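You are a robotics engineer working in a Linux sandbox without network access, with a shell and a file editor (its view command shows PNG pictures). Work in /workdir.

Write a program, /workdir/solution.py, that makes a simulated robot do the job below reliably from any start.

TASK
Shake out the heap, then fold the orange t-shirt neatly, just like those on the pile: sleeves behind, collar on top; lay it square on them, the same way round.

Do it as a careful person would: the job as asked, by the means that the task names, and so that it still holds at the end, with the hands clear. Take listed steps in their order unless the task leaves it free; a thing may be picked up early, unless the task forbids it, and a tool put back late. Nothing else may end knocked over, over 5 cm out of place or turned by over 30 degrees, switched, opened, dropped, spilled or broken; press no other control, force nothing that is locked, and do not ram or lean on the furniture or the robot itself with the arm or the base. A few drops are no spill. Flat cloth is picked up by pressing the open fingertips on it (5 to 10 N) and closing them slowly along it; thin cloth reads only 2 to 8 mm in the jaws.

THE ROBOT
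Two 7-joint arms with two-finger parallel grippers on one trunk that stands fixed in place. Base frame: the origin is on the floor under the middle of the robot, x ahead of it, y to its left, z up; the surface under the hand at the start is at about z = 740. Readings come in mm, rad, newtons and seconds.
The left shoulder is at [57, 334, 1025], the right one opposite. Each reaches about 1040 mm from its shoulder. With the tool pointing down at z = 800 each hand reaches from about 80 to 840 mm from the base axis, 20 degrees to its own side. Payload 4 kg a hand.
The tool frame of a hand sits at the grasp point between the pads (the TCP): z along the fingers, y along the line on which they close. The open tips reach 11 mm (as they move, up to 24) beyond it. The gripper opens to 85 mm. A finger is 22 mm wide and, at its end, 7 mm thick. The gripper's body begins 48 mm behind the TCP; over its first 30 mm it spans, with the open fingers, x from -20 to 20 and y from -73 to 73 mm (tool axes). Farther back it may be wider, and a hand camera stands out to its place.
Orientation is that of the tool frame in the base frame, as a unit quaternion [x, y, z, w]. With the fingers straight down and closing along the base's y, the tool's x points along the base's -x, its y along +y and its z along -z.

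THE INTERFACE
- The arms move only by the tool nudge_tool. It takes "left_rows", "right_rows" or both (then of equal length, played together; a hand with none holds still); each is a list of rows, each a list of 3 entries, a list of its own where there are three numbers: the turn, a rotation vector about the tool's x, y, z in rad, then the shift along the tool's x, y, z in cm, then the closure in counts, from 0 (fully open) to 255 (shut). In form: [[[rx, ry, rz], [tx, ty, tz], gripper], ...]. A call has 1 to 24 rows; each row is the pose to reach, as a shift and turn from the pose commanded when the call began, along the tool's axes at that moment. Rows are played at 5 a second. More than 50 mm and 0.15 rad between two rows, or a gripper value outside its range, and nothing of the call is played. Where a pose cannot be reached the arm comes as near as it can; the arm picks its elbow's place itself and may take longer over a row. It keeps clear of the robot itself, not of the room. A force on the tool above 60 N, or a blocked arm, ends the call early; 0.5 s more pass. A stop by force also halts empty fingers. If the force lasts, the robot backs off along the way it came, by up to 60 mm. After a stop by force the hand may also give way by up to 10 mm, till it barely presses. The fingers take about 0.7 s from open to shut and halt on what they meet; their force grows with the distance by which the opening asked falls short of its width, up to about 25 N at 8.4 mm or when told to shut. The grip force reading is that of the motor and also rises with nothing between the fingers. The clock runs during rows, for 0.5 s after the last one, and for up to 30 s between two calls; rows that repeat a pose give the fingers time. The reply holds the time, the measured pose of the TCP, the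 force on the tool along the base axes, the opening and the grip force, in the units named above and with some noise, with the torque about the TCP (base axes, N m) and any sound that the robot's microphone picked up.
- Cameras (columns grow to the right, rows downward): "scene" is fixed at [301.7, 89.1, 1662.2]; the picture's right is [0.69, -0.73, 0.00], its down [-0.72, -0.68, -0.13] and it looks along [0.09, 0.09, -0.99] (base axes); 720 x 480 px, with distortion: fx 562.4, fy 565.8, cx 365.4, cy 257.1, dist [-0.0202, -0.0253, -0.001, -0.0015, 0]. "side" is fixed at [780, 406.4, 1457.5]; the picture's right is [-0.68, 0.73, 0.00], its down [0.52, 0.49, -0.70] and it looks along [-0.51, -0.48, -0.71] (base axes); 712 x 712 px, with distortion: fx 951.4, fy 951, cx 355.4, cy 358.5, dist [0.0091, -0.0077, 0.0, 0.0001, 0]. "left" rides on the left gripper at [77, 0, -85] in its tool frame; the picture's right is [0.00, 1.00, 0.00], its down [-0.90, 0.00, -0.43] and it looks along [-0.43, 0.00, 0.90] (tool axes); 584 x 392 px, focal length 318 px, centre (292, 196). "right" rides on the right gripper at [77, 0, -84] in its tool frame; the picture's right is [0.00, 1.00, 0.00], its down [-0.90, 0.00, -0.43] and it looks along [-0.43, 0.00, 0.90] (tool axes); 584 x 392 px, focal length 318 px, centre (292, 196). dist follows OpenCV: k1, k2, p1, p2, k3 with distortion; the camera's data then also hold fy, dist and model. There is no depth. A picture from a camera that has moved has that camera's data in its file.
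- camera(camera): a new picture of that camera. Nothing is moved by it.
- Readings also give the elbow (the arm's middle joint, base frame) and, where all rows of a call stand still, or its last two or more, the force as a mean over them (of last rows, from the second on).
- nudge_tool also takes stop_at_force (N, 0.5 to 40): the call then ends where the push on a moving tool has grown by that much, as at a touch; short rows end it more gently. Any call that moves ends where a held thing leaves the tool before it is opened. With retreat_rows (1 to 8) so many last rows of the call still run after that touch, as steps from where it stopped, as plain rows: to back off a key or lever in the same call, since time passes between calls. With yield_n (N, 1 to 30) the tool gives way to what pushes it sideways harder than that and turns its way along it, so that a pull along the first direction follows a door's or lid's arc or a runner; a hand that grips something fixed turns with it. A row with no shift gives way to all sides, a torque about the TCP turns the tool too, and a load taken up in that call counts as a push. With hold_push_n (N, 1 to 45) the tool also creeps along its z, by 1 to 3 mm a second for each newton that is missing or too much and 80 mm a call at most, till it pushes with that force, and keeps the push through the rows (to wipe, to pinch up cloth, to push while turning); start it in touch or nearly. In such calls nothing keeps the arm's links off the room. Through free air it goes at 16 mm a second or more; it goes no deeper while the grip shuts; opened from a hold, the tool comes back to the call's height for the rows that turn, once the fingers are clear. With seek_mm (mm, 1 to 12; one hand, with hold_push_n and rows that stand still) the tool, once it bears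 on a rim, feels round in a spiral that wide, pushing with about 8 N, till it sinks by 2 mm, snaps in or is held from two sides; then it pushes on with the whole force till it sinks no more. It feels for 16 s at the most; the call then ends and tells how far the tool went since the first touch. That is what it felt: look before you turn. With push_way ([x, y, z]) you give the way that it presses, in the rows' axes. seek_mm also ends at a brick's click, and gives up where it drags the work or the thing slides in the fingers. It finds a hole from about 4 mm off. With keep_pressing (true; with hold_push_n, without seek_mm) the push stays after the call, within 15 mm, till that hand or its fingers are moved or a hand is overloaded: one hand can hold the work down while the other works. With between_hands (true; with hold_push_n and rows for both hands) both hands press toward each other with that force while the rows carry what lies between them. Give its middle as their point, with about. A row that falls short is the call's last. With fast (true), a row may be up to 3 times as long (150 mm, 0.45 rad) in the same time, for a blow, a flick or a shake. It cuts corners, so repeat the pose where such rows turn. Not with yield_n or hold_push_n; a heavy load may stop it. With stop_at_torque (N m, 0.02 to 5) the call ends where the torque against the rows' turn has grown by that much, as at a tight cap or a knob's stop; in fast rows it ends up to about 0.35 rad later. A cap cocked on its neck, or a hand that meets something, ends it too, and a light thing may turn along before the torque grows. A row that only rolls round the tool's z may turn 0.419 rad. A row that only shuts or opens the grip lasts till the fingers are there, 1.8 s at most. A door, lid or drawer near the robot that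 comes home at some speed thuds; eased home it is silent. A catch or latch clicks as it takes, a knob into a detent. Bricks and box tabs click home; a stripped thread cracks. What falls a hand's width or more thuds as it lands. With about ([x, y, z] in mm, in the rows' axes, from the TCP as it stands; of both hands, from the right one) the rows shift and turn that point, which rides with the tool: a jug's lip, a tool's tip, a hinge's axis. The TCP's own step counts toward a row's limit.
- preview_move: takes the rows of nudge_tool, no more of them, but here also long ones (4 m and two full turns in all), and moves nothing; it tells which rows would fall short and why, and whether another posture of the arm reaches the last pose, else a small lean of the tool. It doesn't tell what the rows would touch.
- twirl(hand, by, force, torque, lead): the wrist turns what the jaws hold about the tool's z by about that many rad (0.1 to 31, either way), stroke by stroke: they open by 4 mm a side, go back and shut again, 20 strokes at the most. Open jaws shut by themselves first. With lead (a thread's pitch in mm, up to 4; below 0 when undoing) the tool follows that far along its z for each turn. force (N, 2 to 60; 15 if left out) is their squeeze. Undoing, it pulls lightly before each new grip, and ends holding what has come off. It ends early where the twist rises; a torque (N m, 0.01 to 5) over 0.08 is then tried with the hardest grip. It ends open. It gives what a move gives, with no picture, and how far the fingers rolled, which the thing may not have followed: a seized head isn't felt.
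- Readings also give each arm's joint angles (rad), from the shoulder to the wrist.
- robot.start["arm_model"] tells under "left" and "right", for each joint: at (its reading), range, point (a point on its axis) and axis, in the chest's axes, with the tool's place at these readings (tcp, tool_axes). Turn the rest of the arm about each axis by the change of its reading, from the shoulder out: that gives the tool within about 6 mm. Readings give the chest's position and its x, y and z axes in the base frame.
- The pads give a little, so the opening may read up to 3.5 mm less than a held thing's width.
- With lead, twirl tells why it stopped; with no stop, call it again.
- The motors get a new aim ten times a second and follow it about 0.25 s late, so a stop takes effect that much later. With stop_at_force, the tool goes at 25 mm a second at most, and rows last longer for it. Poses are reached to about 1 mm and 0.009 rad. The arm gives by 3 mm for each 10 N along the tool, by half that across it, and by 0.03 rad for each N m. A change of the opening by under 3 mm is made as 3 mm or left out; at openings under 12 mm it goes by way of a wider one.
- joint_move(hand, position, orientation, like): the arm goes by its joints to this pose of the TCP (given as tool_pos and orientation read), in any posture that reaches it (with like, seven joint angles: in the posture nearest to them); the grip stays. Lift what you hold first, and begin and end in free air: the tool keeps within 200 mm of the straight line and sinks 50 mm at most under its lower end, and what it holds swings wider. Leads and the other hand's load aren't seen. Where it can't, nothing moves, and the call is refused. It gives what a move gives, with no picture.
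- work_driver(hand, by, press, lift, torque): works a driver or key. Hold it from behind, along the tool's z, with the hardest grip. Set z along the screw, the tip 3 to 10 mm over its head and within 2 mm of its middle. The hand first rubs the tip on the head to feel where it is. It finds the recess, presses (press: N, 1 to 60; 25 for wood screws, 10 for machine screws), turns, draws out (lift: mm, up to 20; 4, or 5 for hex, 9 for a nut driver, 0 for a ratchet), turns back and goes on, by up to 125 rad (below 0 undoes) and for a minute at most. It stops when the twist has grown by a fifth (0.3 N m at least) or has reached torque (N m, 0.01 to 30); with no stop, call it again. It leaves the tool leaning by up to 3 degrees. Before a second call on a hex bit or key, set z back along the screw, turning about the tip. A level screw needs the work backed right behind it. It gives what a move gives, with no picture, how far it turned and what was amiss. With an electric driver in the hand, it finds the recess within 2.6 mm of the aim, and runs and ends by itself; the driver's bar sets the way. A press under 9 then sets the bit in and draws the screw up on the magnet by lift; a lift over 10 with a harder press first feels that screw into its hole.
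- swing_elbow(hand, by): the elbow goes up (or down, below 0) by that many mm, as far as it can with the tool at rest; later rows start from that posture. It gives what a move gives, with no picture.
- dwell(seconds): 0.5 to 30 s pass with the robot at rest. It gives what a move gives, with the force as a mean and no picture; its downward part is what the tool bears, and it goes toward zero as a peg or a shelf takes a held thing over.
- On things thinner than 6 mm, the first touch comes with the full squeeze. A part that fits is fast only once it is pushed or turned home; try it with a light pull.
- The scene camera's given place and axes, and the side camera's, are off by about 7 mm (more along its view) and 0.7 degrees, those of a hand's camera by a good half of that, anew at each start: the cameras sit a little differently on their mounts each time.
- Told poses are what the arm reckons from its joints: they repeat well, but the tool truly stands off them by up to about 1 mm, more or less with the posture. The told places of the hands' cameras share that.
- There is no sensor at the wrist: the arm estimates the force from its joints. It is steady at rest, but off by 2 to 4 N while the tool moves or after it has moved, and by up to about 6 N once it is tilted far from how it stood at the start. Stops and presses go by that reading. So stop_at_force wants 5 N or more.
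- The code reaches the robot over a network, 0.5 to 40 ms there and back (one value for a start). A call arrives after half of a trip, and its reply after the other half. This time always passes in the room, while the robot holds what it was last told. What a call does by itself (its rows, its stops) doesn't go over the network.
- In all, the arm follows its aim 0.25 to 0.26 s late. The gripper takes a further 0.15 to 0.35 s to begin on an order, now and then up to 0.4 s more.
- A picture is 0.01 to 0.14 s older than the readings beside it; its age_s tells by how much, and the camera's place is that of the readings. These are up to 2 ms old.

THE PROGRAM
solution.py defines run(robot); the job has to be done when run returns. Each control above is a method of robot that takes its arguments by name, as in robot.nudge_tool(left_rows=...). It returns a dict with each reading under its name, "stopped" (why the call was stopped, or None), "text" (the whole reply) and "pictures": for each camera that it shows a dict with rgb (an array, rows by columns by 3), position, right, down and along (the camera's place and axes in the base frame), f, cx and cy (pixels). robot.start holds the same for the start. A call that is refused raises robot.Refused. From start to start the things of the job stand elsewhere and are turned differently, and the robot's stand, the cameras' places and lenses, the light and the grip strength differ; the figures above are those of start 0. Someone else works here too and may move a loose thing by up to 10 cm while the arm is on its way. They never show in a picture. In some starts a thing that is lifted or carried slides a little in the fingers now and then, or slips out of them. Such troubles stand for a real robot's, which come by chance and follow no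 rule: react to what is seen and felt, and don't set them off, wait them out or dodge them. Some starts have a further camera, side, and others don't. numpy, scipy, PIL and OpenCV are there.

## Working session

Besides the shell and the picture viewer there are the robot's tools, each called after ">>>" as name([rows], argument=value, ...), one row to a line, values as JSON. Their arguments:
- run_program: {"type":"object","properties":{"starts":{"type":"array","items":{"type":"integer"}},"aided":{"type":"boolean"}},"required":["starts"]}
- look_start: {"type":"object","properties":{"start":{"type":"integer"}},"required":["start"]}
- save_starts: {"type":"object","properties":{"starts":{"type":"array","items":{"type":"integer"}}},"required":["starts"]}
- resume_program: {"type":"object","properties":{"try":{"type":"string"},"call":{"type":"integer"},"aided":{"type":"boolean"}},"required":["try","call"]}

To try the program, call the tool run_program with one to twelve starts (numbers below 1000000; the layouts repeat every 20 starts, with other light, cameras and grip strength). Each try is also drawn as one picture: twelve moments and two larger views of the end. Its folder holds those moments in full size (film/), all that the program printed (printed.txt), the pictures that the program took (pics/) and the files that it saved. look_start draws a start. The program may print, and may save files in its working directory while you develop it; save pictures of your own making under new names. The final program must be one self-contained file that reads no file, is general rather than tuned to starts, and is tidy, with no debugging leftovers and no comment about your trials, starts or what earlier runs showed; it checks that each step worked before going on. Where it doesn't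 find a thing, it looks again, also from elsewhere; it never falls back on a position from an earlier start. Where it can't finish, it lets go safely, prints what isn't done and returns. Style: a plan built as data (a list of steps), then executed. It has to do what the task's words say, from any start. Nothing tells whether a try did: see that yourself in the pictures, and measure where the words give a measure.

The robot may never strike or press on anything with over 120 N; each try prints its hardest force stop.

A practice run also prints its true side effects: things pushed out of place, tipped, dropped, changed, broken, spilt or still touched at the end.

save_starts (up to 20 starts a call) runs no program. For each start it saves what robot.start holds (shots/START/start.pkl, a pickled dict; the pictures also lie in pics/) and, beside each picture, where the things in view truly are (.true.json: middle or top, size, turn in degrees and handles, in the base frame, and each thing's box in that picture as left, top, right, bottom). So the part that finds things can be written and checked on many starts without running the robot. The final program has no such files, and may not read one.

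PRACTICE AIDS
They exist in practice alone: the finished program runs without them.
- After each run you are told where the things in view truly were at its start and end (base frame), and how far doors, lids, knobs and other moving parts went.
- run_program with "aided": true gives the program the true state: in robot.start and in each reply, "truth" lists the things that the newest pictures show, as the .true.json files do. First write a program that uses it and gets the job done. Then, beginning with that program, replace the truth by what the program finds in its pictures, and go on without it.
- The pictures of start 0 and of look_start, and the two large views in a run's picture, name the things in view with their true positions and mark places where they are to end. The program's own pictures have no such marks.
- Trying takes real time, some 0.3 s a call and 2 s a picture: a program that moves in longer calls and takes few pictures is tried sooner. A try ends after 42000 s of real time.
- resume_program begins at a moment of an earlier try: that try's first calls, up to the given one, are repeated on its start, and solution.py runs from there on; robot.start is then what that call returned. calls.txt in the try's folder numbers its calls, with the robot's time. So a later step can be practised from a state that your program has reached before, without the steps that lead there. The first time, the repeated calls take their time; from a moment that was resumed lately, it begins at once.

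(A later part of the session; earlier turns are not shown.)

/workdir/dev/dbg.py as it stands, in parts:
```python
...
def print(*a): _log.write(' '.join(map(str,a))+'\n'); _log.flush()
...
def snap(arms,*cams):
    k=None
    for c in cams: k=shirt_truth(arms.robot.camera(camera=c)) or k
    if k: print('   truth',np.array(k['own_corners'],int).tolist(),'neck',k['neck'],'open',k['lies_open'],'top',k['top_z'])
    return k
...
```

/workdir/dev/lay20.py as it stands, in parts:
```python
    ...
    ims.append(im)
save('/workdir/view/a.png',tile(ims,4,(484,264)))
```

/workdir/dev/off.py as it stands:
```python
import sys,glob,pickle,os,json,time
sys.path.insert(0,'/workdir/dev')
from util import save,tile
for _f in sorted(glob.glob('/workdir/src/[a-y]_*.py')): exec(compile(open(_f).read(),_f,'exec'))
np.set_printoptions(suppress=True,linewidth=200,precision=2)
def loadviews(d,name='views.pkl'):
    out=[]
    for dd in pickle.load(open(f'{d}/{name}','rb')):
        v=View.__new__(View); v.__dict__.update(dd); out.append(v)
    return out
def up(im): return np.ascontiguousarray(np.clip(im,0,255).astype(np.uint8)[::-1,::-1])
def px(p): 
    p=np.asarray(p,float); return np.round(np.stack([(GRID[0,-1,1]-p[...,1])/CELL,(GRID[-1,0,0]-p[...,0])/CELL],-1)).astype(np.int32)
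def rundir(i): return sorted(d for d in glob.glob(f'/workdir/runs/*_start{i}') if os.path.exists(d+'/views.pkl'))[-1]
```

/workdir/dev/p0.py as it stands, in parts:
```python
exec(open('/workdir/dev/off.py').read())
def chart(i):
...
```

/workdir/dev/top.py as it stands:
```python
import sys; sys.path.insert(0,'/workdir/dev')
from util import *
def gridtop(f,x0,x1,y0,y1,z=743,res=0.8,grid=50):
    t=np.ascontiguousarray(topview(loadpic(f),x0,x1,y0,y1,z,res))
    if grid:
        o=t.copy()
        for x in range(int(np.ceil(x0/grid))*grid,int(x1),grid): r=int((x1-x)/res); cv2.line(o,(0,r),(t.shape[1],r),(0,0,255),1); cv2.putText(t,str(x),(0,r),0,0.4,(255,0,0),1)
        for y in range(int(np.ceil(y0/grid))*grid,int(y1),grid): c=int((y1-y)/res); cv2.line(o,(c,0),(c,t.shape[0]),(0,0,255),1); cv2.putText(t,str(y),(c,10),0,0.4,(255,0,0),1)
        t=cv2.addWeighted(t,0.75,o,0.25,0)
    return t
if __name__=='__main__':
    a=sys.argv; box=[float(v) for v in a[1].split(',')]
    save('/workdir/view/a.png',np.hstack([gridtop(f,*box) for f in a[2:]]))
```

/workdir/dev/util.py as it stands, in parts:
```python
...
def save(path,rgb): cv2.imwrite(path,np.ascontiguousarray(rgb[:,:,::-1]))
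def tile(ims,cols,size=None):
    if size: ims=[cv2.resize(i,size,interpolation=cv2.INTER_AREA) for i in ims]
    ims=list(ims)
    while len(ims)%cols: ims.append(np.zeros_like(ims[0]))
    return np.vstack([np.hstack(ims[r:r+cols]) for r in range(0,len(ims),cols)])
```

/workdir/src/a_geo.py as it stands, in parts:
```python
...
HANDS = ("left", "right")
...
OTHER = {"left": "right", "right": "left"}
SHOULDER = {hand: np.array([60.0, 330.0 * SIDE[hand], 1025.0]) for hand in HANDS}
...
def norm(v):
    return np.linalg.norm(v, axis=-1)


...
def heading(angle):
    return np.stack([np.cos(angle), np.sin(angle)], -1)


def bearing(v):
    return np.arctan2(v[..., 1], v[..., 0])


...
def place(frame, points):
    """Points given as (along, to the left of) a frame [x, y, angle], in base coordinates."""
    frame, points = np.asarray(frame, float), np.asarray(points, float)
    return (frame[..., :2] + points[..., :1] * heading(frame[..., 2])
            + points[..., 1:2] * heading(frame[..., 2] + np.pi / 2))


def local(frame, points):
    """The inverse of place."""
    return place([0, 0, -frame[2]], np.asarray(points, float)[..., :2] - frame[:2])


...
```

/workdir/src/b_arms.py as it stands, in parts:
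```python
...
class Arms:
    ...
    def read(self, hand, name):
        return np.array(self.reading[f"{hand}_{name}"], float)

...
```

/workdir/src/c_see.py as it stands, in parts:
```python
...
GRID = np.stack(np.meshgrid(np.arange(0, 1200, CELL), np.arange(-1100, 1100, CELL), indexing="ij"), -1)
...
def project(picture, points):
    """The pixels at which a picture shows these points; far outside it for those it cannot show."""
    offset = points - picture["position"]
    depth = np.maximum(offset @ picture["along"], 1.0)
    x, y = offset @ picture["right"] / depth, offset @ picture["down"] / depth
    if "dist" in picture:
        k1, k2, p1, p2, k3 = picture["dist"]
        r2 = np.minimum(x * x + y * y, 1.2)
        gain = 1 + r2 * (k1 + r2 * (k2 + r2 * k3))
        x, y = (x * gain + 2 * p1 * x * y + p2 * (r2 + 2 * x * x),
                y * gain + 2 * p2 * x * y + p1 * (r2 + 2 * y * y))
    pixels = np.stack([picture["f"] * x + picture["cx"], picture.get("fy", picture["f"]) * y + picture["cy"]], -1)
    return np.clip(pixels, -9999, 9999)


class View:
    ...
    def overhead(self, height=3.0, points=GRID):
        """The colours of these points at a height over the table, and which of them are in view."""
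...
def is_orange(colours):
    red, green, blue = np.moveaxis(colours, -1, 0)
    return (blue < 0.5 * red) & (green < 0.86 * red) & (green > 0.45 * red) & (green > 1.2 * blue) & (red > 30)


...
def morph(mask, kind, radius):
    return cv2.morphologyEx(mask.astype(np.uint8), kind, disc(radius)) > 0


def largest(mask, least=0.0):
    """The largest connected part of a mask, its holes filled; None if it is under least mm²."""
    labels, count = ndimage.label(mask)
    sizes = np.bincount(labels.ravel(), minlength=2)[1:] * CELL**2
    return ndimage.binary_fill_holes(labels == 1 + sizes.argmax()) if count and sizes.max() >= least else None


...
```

View /workdir/view/b1.png

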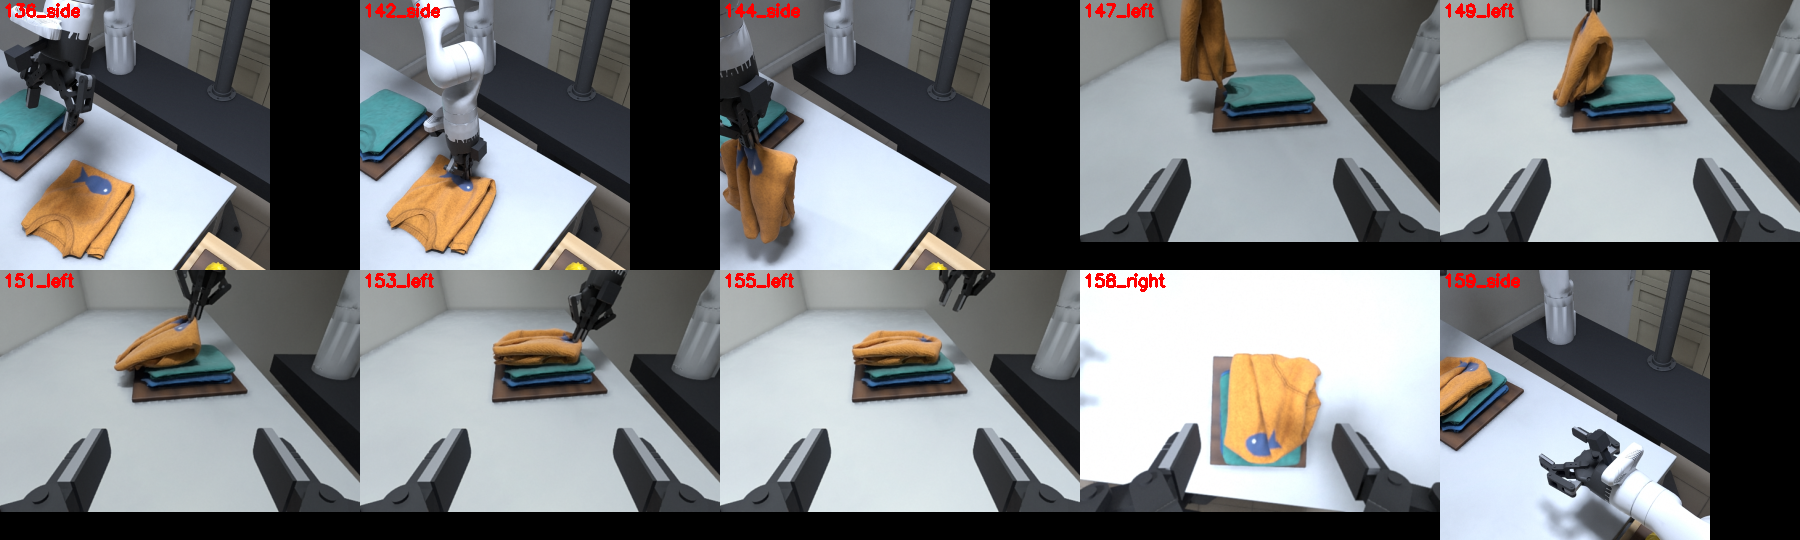

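View /workdir/view/b2.png

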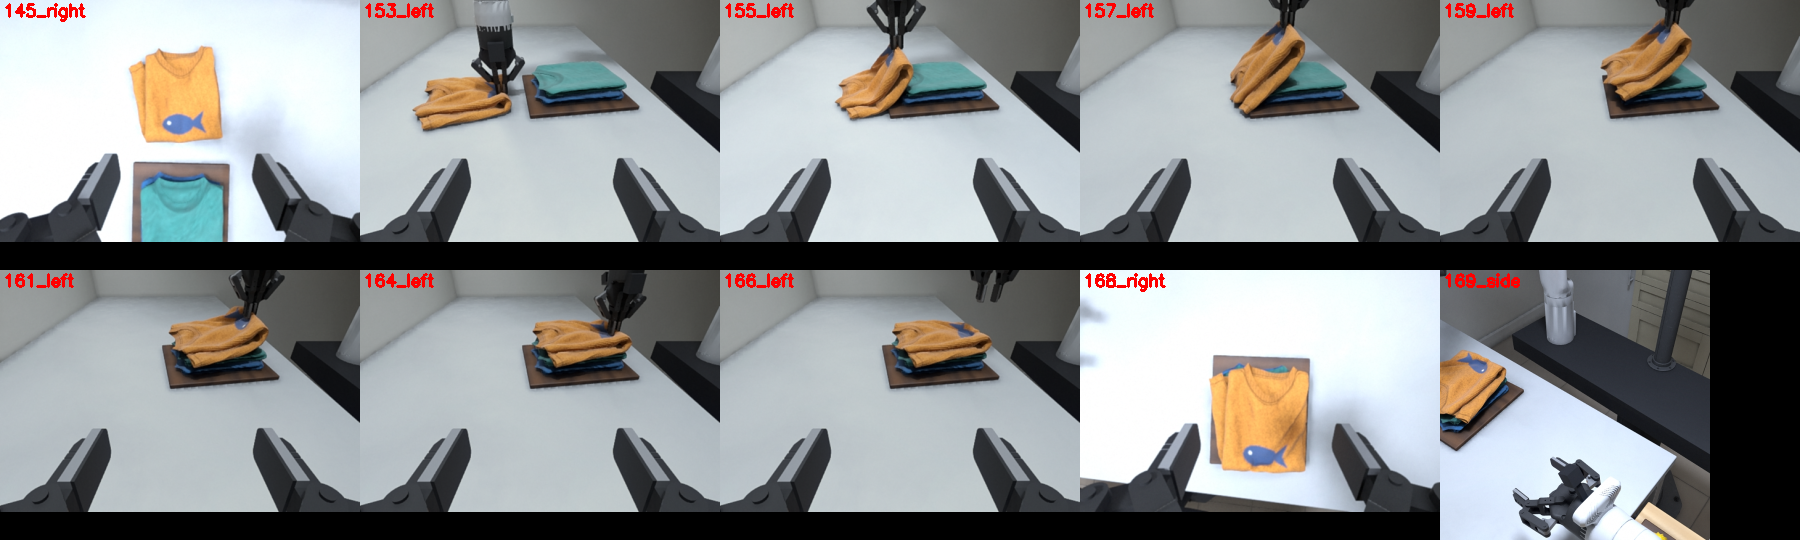

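```bash
cd /workdir; cat > dev/v1.py <<'E'
exec(open('/workdir/dev/off.py').read())
def things(v):
    t=v.truth
    return t.get('things',t) if isinstance(t,dict) else t
def patch(c,ang,half,res):
    k=np.arange(half,-half,-res); return place(np.r_[c,ang],np.stack(np.meshgrid(k,k,indexing='ij'),-1))
ims=[];ims2=[]
for i in range(20):
    vs=loadviews(rundir(i))[-5:]; v=vs[0]
    k=[t for t in things(v) if 'orange' in t['name']][0]
    A,B=np.array(k['own_corners'])[2:,:2]; f=np.r_[(A+B)/2,bearing(B-A)+np.pi/2]
    col,seen=v.overhead(3,patch(f[:2],f[2],170,1.0)); im=np.ascontiguousarray(np.clip(col,0,255).astype(np.uint8))
    for p in np.array(k['own_corners'])[:,:2].tolist()+[k['neck'][:2]]:
        l=local(f,p); cv2.circle(im,(int(170-l[1]),int(170-l[0])),3,(0,0,255),-1)
    cv2.putText(im,f'{i} {norm(A-B):.0f}',(3,18),0,0.6,(255,0,0),2); ims.append(im)
    best=None
    for v in vs:
        for t in things(v):
            if 'teal' in t['name']:
                d=norm(v.picture['position'][:2]-t['centre'][:2])
                col,seen=v.overhead(54,patch(np.array(t['centre'][:2]),np.radians(t['yaw']+90),170,1.0))
                d+=3000*(1-seen[50:-50,50:-50].mean())
                if best is None or d<best[0]: best=d,col,t
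    im=np.ascontiguousarray(np.clip(best[1],0,255).astype(np.uint8)); cv2.rectangle(im,(170-94,170-114),(170+94,170+114),(255,0,0),1)
    t=best[2]; c=np.array(t['centre'][:2]); F=c+194*heading(np.radians(t['yaw']+90)); h=min(HANDS,key=lambda h:norm(F-SHOULDER[h][:2]))
    print(i,c,t['yaw']+90,h,round(norm(F-SHOULDER[h][:2])),round(np.degrees(bearing(F-SHOULDER[h][:2]))),'other',round(norm(F-SHOULDER[OTHER[h]][:2])))
    cv2.putText(im,f'{i} {best[0]:.0f}',(3,18),0,0.6,(255,0,0),2); ims2.append(im)
save('/workdir/view/a.png',tile(ims,5)); save('/workdir/view/b.png',tile(ims2,5))
E
python dev/v1.py
```

```text
0 [ 461. -328.] 8.0 right 594 3 other 866Traceback (most recent call last):
  File "/workdir/dev/v1.py", line 24, in <module>
    im=np.ascontiguousarray(np.clip(best[1],0,255).astype(np.uint8)); cv2.rectangle(im,(170-94,170-114),(170+94,170+114),(255,0,0),1)
                                    ~~~~^^^
TypeError: 'NoneType' object is not subscriptable
```

View /workdir/view/a.png

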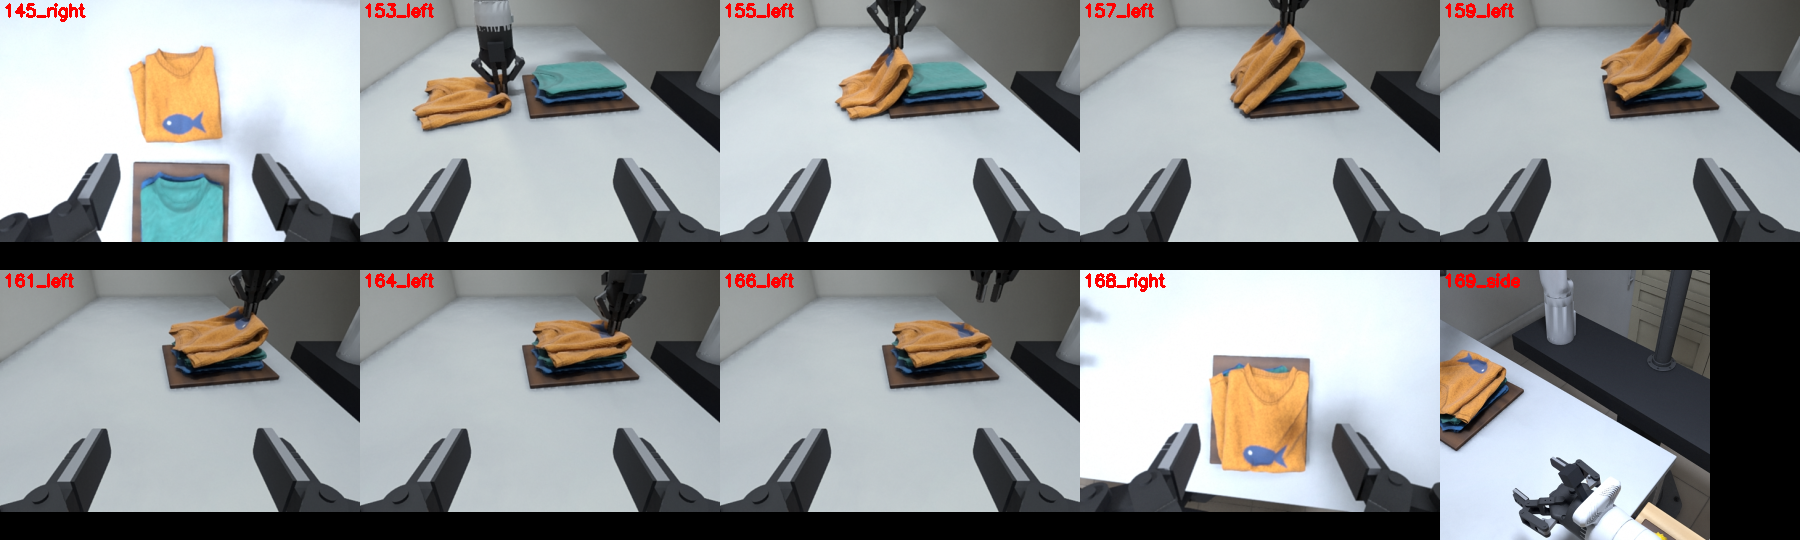

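View /workdir/view/b.png

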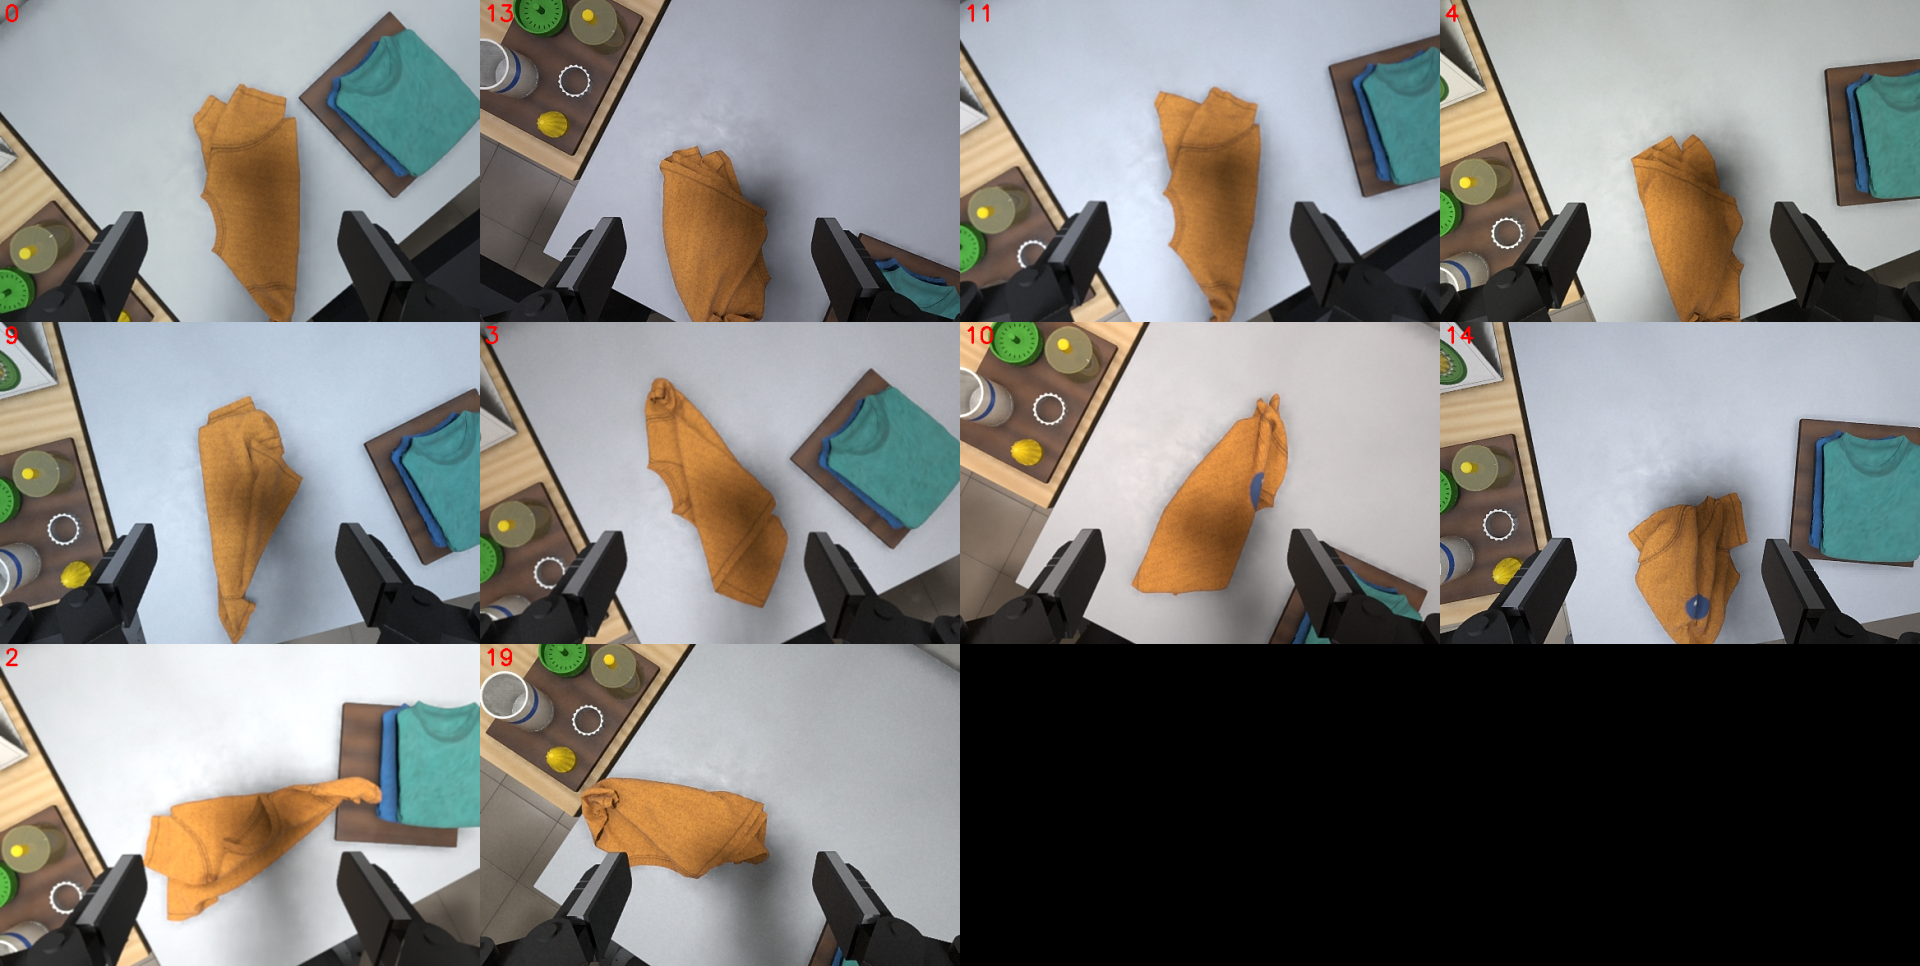

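```bash
cd /workdir; rm view/a.png view/b.png; python - <<'E'
s=open('dev/v1.py').read()
s=s.replace("""    for v in vs:
        for t in things(v):
""","""    alls=[t for v in vs for t in things(v)]+[t for f in glob.glob(f'/workdir/shots/{i}/pics/*.true.json') for t in json.load(open(f))['things']]
    alls=[t for t in alls if 'teal' in t['name']][:1]
    if not alls: print(i,'no truth',[t['name'] for t in things(vs[-1])]); continue
    for v in vs:
        for t in alls:
""")
open('dev/v1.py','w').write(s)
E
python dev/v1.py
```

```text
0 [ 461. -328.] 8.0 right 594 3 other 866
1 no truth ['small orange t-shirt', 'squeezer cone']
2 [ 692. -222.] -23.0 right 811 2 other 1025
3 [ 549. -294.] 22.0 right 678 9 other 867
4 [ 492. -274.] -15.0 right 619 1 other 901
5 no truth ['small orange t-shirt']
6 [ 365. -734.] -38.0 right 695 -49 other 1269
7 [ 361. -743.] 0.0 right 645 -40 other 1182
8 [ 566. -448.] -28.0 right 709 -17 other 1102
9 no truth ['small orange t-shirt']
10 [ 498. -463.] -2.0 right 647 -12 other 1019
11 [ 384. -392.] -19.0 right 523 -14 other 935
12 [421. -41.] 10.0 right 639 30 other 647
13 [ 476. -476.] 8.0 right 620 -11 other 988
14 no truth ['small orange t-shirt']
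15 [ 210. -686.] -56.0 right 578 -63 other 1205
16 [ 607. -394.] 12.0 right 737 -2 other 1005
17 [ 303. -740.] -49.0 right 668 -56 other 1272
18 no truth ['small orange t-shirt']
19 [ 557. -364.] 7.0 right 690 -1 other 962
```

View /workdir/view/a.png

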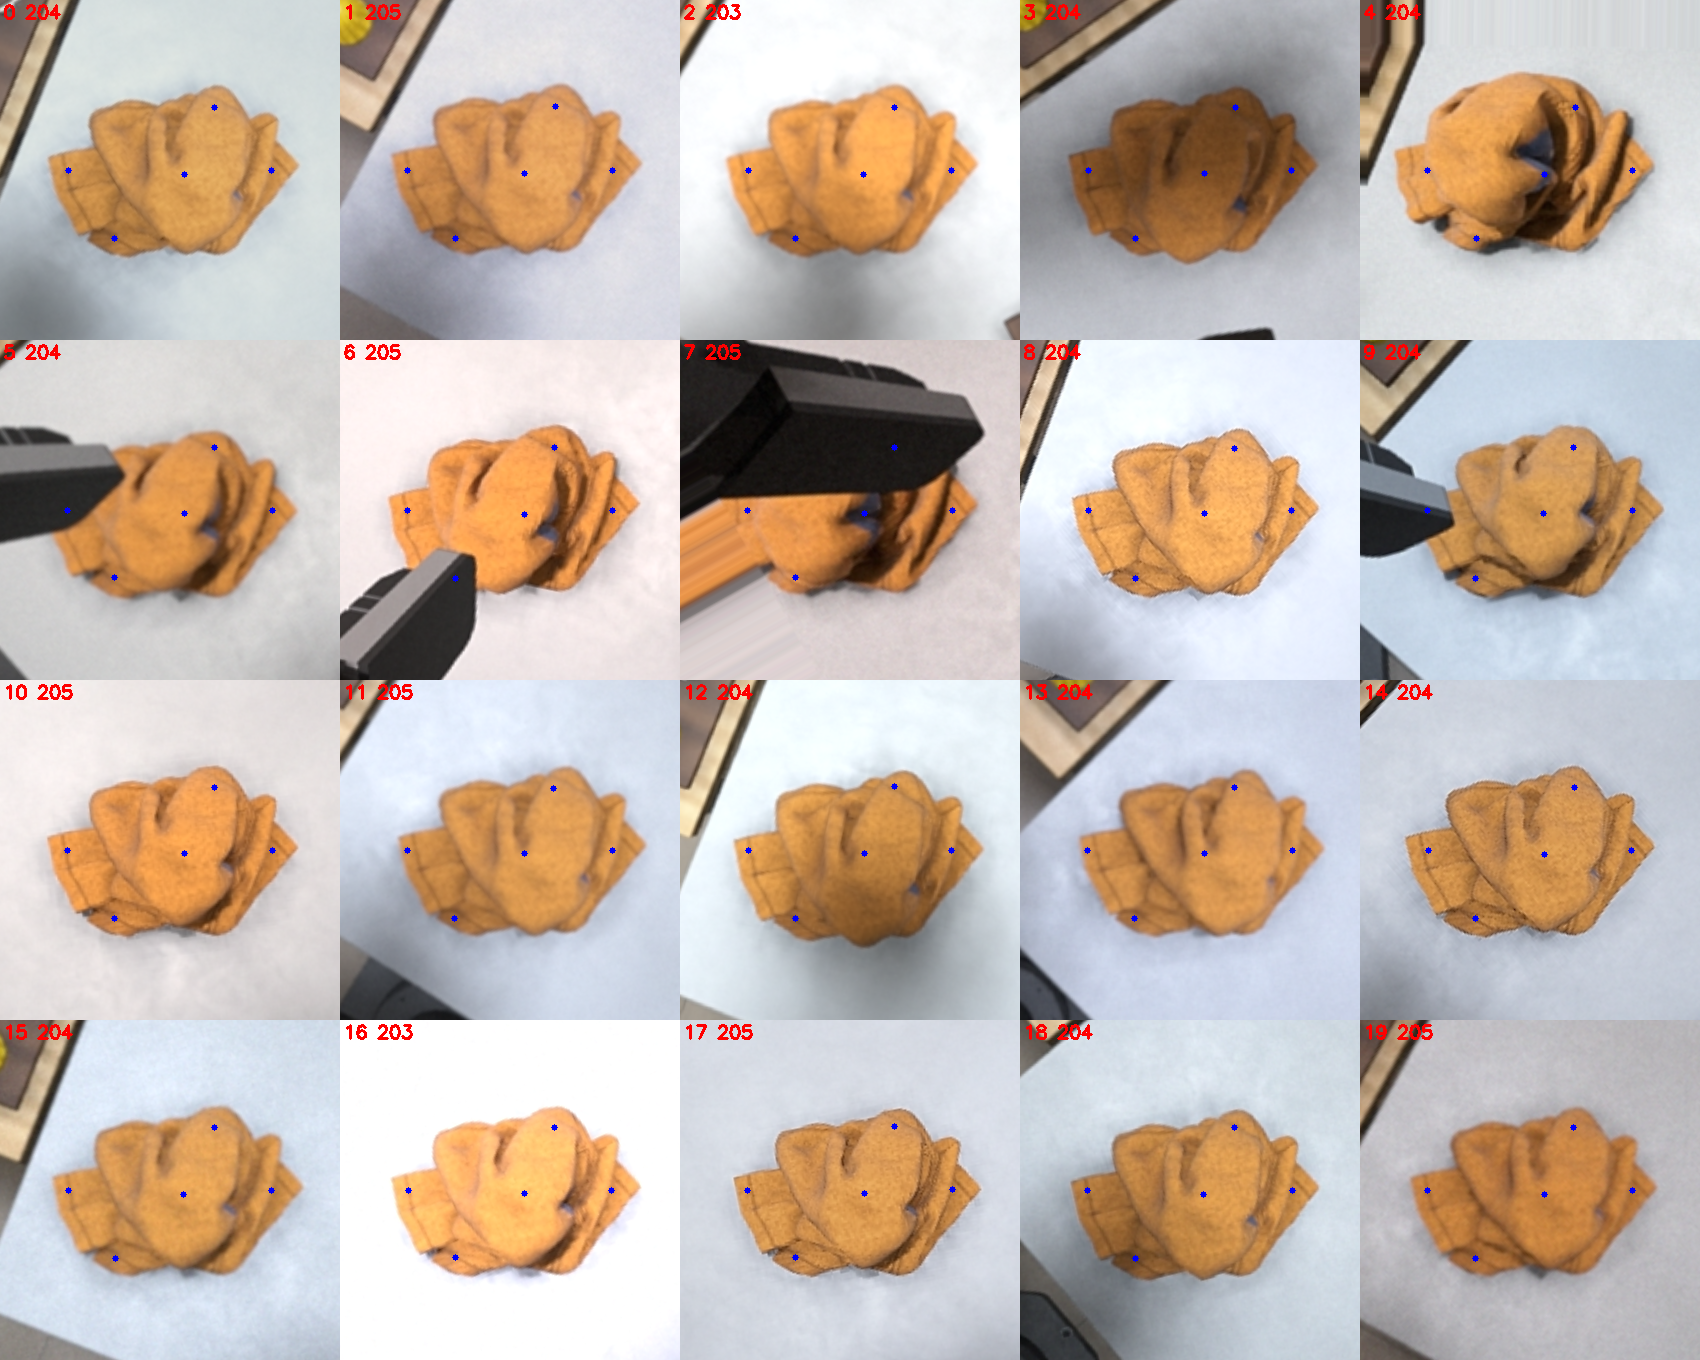

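View /workdir/view/b.png

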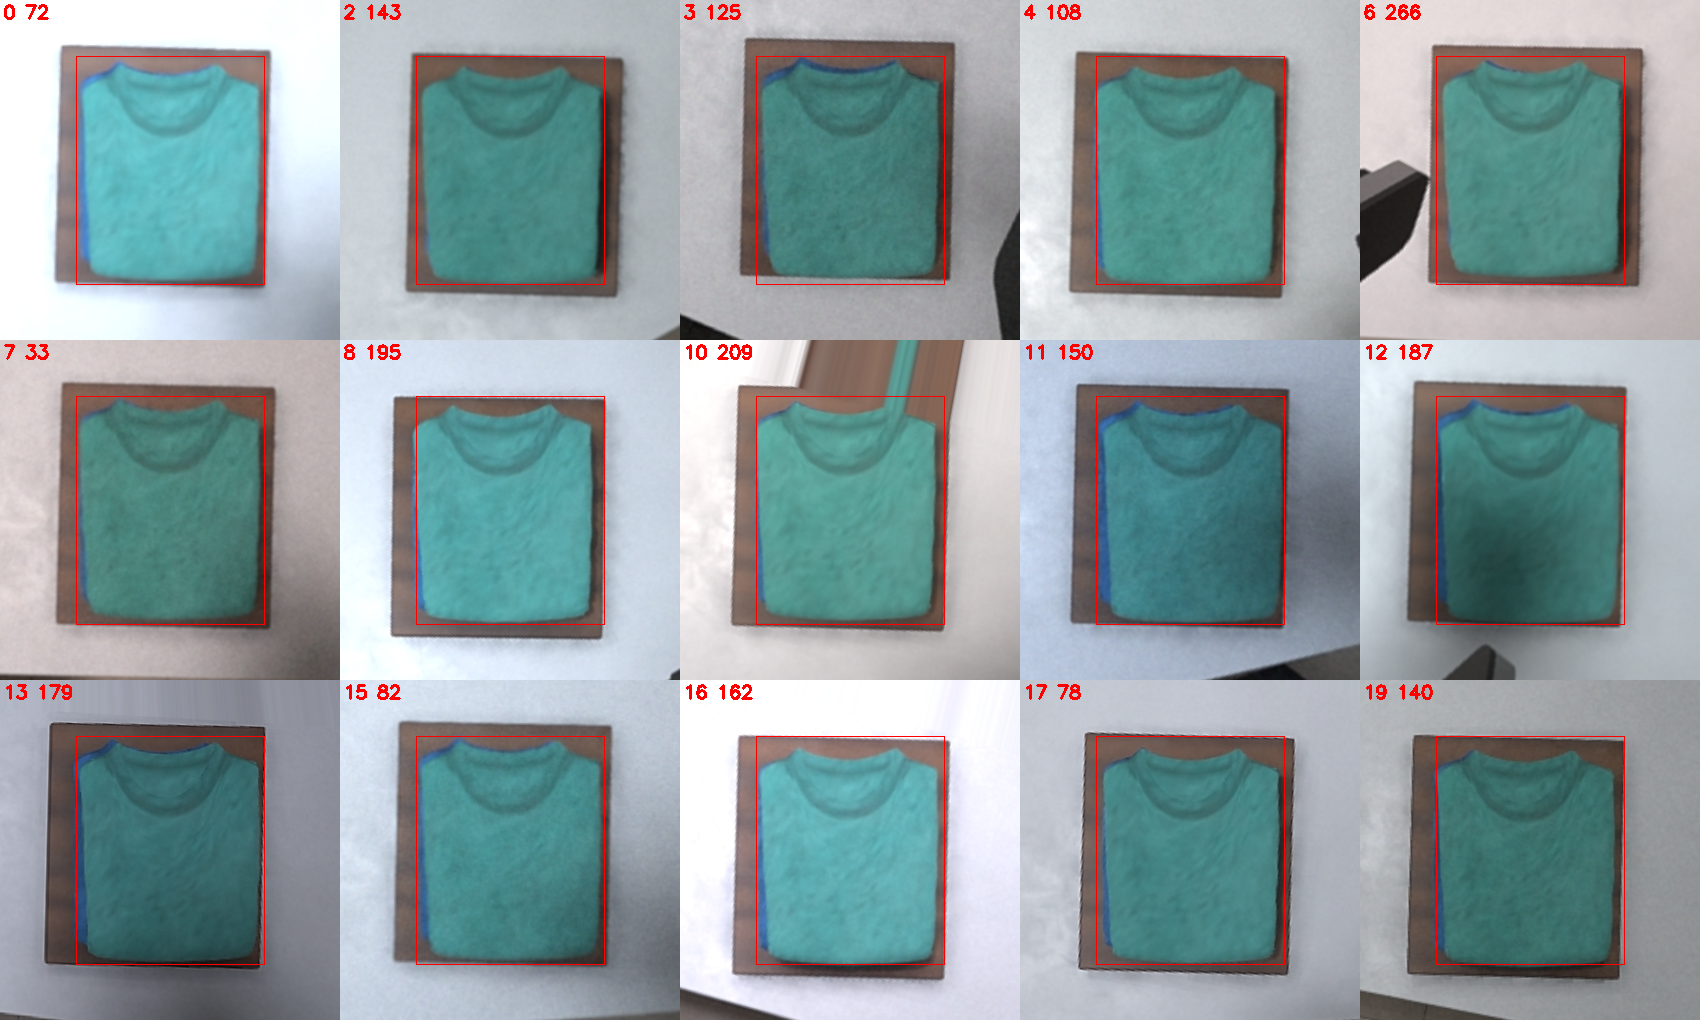

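```bash
cd /workdir; cat > dev/v2.py <<'E'
exec(open('/workdir/dev/off.py').read())
for i in range(20):
    vs=loadviews(rundir(i)); t=vs[-5].truth; t=t.get('things',t) if isinstance(t,dict) else t
    c=np.array([k for k in t if 'orange' in k['name']][0]['centre'][:2]); out=[]
    for v in vs[:-5]:
        col,seen=v.overhead(30); m=largest(morph(is_orange(col)&seen,cv2.MORPH_OPEN,6),3000)
        if m is None: out.append('-'); continue
        med=np.median(col[m],0)
        out.append(f"{v.picture['rgb'].shape[1]}: d{norm(GRID[m].mean(0)-c):.0f} A{m.sum()*4//1000} b/r{med[2]/med[0]:.2f} g/r{med[1]/med[0]:.2f}")
    print(i,' | '.join(out))
E
python dev/v2.py
```

```text
0 720: d17 A23 b/r0.41 g/r0.71 | 584: d11 A21 b/r0.42 g/r0.72 | 584: d28 A14 b/r0.37 g/r0.70 | 712: d10 A25 b/r0.40 g/r0.71
1 720: d3 A25 b/r0.41 g/r0.72 | - | 584: d29 A20 b/r0.39 g/r0.68 | 712: d12 A26 b/r0.40 g/r0.68
2 720: d18 A25 b/r0.38 g/r0.71 | 584: d51 A10 b/r0.38 g/r0.70 | 584: d25 A23 b/r0.35 g/r0.68 | 712: d13 A28 b/r0.39 g/r0.70
3 720: d31 A21 b/r0.36 g/r0.67 | 584: d8 A24 b/r0.36 g/r0.67 | 584: d34 A18 b/r0.35 g/r0.67 | -
4 720: d7 A26 b/r0.36 g/r0.70 | 584: d28 A16 b/r0.36 g/r0.69 | 584: d2 A29 b/r0.34 g/r0.69 | 712: d8 A27 b/r0.38 g/r0.71
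5 720: d36 A17 b/r0.36 g/r0.67 | 584: d13 A24 b/r0.34 g/r0.66 | - | 712: d15 A20 b/r0.38 g/r0.68
6 720: d15 A26 b/r0.36 g/r0.68 | 584: d11 A26 b/r0.34 g/r0.65 | 584: d84 A8 b/r0.37 g/r0.67 | 712: d2 A22 b/r0.38 g/r0.68
7 720: d4 A26 b/r0.34 g/r0.66 | 584: d4 A26 b/r0.32 g/r0.64 | 584: d54 A11 b/r0.31 g/r0.64 | 712: d12 A24 b/r0.33 g/r0.66
8 720: d7 A27 b/r0.37 g/r0.67 | 584: d19 A22 b/r0.40 g/r0.71 | 584: d19 A22 b/r0.39 g/r0.70 | 712: d6 A12 b/r0.38 g/r0.67
9 720: d7 A24 b/r0.40 g/r0.70 | 584: d16 A20 b/r0.40 g/r0.72 | 584: d10 A28 b/r0.38 g/r0.70 | 712: d27 A16 b/r0.42 g/r0.72
10 720: d13 A24 b/r0.38 g/r0.71 | 584: d6 A26 b/r0.34 g/r0.66 | 584: d6 A28 b/r0.35 g/r0.68 | 712: d7 A26 b/r0.35 g/r0.66
11 720: d12 A26 b/r0.36 g/r0.68 | 584: d25 A18 b/r0.41 g/r0.72 | 584: d43 A11 b/r0.38 g/r0.69 | 712: d19 A29 b/r0.35 g/r0.66
12 720: d5 A27 b/r0.35 g/r0.66 | 584: d79 A8 b/r0.35 g/r0.67 | 584: d13 A25 b/r0.36 g/r0.70 | 712: d6 A30 b/r0.30 g/r0.62
13 720: d34 A8 b/r0.37 g/r0.67 | 584: d18 A20 b/r0.37 g/r0.68 | 584: d14 A23 b/r0.39 g/r0.68 | 712: d20 A15 b/r0.40 g/r0.71
14 720: d3 A27 b/r0.39 g/r0.70 | 584: d3 A24 b/r0.38 g/r0.70 | 584: d85 A7 b/r0.38 g/r0.71 | 712: d8 A31 b/r0.37 g/r0.68
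15 720: d21 A25 b/r0.36 g/r0.68 | 584: d8 A24 b/r0.39 g/r0.71 | 584: d30 A20 b/r0.37 g/r0.69 | 712: d12 A30 b/r0.35 g/r0.68
16 720: d1 A26 b/r0.40 g/r0.70 | 584: d24 A17 b/r0.39 g/r0.67 | 584: d39 A15 b/r0.41 g/r0.70 | 712: d12 A17 b/r0.40 g/r0.71
17 720: d8 A24 b/r0.33 g/r0.66 | 584: d9 A22 b/r0.38 g/r0.70 | - | 712: d15 A31 b/r0.32 g/r0.64
18 720: d7 A26 b/r0.37 g/r0.67 | 584: d43 A15 b/r0.41 g/r0.70 | 584: d8 A25 b/r0.35 g/r0.67 | 712: d3 A31 b/r0.40 g/r0.66
19 720: d9 A27 b/r0.37 g/r0.69 | 584: d7 A26 b/r0.36 g/r0.68 | 584: d22 A21 b/r0.33 g/r0.65 | 712: d7 A30 b/r0.34 g/r0.68
```

```bash
cd /workdir; head -8 runs/019_start4/log.txt; head -5 runs/019_start7/log.txt; head -5 runs/020_start14/log.txt; python - <<'E'
exec(open('/workdir/dev/off.py').read())
for i in (4,7,14):
    for v in loadviews(rundir(i)): print(i,v.picture['position'],v.picture['along'])
E
```

```text
heap [ 500.43 -166.15]
[  9] parked t 8.7 l p[ 380  430 1080] F[1.3, -0.6, -1.5] w85.2 r p[ 375  -20 1060] F[-0.3, 1.4, -0.4] w85.2
[  8] look t 17.0 l p[ 380  430 1080] F[0.4, -0.4, -1.8] w85.2 r p[ 390 -207 1221] F[-1.1, 2.8, 0.7] w85.2
right [ 500.43 -166.15] [ 389.38 -207.46 1220.86    0.36    0.42    0.16   85.  ] [-1.74  0.29 -2.42  1.53  0.33  1.41 -0.28] [-1.86  0.29 -2.57  1.55  0.3   1.41 -0.32]
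[  2] parked t 18.2 l p[ 380  429 1080] F[1.4, -0.4, -0.4] w85.2 r p[ 379 -430 1079] F[-0.5, 1.4, -1.5] w85.2
[  1] look t 19.7 l p[ 362  173 1220] F[2.4, 1.3, -1.3] w85.2 r p[ 379 -430 1079] F[-1.8, 1.4, -2.2] w85.2
left [468.47 118.42] [ 363.26  172.92 1220.86   -0.48    0.4    -0.2    85.  ] [-2.1   0.26 -2.72  1.56  0.17  1.38 -0.12] [-1.79  0.31 -2.62  1.57  0.3   1.42 -0.32]
[  2] parked t 21.2 l p[ 380  430 1079] F[2.4, -1.8, 0.3] w85.2 r p[ 379 -430 1079] F[-0.9, 0.5, -0.6] w85.2
heap [ 280.83 -657.72]
[ 11] parked t 8.6 l p[ 380  430 1080] F[-0.9, -0.3, -0.1] w85.2 r p[ 394 -488 1101] F[-0.7, -0.9, -0.1] w85.2
[  9] look t 16.1 l p[ 381  430 1080] F[-0.8, 0.6, -0.1] w85.2 r p[ 315 -708 1221] F[-1.0, -0.2, 1.3] w85.2
right [ 280.83 -657.72] [ 315.21 -708.73 1220.86   -0.98    0.25   -0.37   85.  ] [-2.14  0.21 -1.45  1.31  0.32  1.36 -0.25] [-2.26  0.22 -1.62  1.34  0.35  1.38 -0.28]
[  1] parked t 16.1 l p[ 381  430 1080] F[-0.8, 0.6, -0.1] w85.2 r p[ 315 -708 1221] F[-1.0, -0.2, 1.3] w85.2
heap [ 577.2  -460.26]
[  9] parked t 7.4 l p[ 379  430 1080] F[0.6, 0.3, 0.2] w85.2 r p[ 278 -366 1079] F[-0.1, 1.1, -0.6] w85.2
[  8] look t 14.5 l p[ 380  430 1080] F[0.4, 1.6, 0.3] w85.2 r p[ 462 -431 1221] F[-1.8, 1.1, -2.4] w85.2
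right [ 577.2  -460.26] [ 462.17 -431.29 1220.89   -0.25    0.43   -0.11   85.  ] [ 1.05 -0.23  1.    1.46  0.31  1.37 -0.27] [ 1.17 -0.22  1.08  1.43  0.33  1.38 -0.3 ]
[  1] parked t 14.5 l p[ 380  430 1080] F[0.4, 1.6, 0.3] w85.2 r p[ 462 -431 1221] F[-1.8, 1.1, -2.4] w85.2
4 [ 484.7  374.6 1647.4] [-0.13 -0.3  -0.95]
4 [ 298.7  -19.7 1155.8] [ 0.43 -0.   -0.9 ]
4 [ 362.4  481.6 1131.3] [ 0.43  0.   -0.9 ]
4 [ 746.8 -131.9 1454.9] [-0.52  0.48 -0.71]
4 [ 416.1 -197.4 1340.4] [-0. -0. -1.]
4 [ 386.5  159.6 1339.6] [ 0.  0. -1.]
4 [ 661.4  -90.2 1340.6] [ 0.05  0.02 -1.  ]
4 [ 543.5 -451.5 1340.6] [ 0. -0. -1.]
4 [ 362.  -481.1 1340.4] [ 0.01 -0.   -1.  ]
7 [  63.9  -54.5 1952.2] [ 0.26 -0.28 -0.92]
7 [ 317.2 -488.  1196.7] [ 0.43  0.   -0.9 ]
7 [ 378.3  -69.  1142.4] [ 0.43 -0.   -0.9 ]
7 [ 156.1 -659.6 1522.9] [ 0.31  0.56 -0.77]
7 [ 330.4 -731.7 1340.3] [ 0.01  0.   -1.  ]
7 [ 442.9 -435.3 1340. ] [-0. -0. -1.]
7 [ 485.8 -721.1 1339.7] [ 0. -0. -1.]
7 [ 222.6 -872.  1339.6] [-0.  0. -1.]
7 [ 293.8 -754.6 1340.5] [ 0. -0. -1.]
14 [ 867.9 -367.7 1949.8] [-0.37  0.11 -0.92]
14 [ 201.6 -365.9 1174.1] [ 0.43  0.   -0.9 ]
14 [ 297.   -43.8 1095.5] [ 0.43  0.   -0.9 ]
14 [ 709.    90.  1555.2] [-0.41 -0.52 -0.75]
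14 [ 489.3 -438.6 1340.2] [-0.  0. -1.]
14 [ 558.4 -203.2 1339.6] [-0.01 -0.   -1.  ]
14 [ 673.6 -414.3 1340.7] [ 0.17 -0.02 -0.99]
14 [ 523.8 -731.7 1340.8] [ 0. -0. -1.]
14 [ 286.8 -657.1 1341.1] [-0.1   0.14 -0.98]
```

```bash
cd /workdir; ls runs/006_start0/pics | tr '\n' ' '; python dev/top.py 220,760,-300,280,743,0.6 $(ls runs/006_start0/pics/*right.png | tail -1)
```

```text
027_scene.json 027_scene.png 028_right.json 028_right.png 035_side.json 035_side.png 039_side.json 039_side.png 041_side.json 041_side.png 048_right.json 048_right.png 049_side.json 049_side.png 
```

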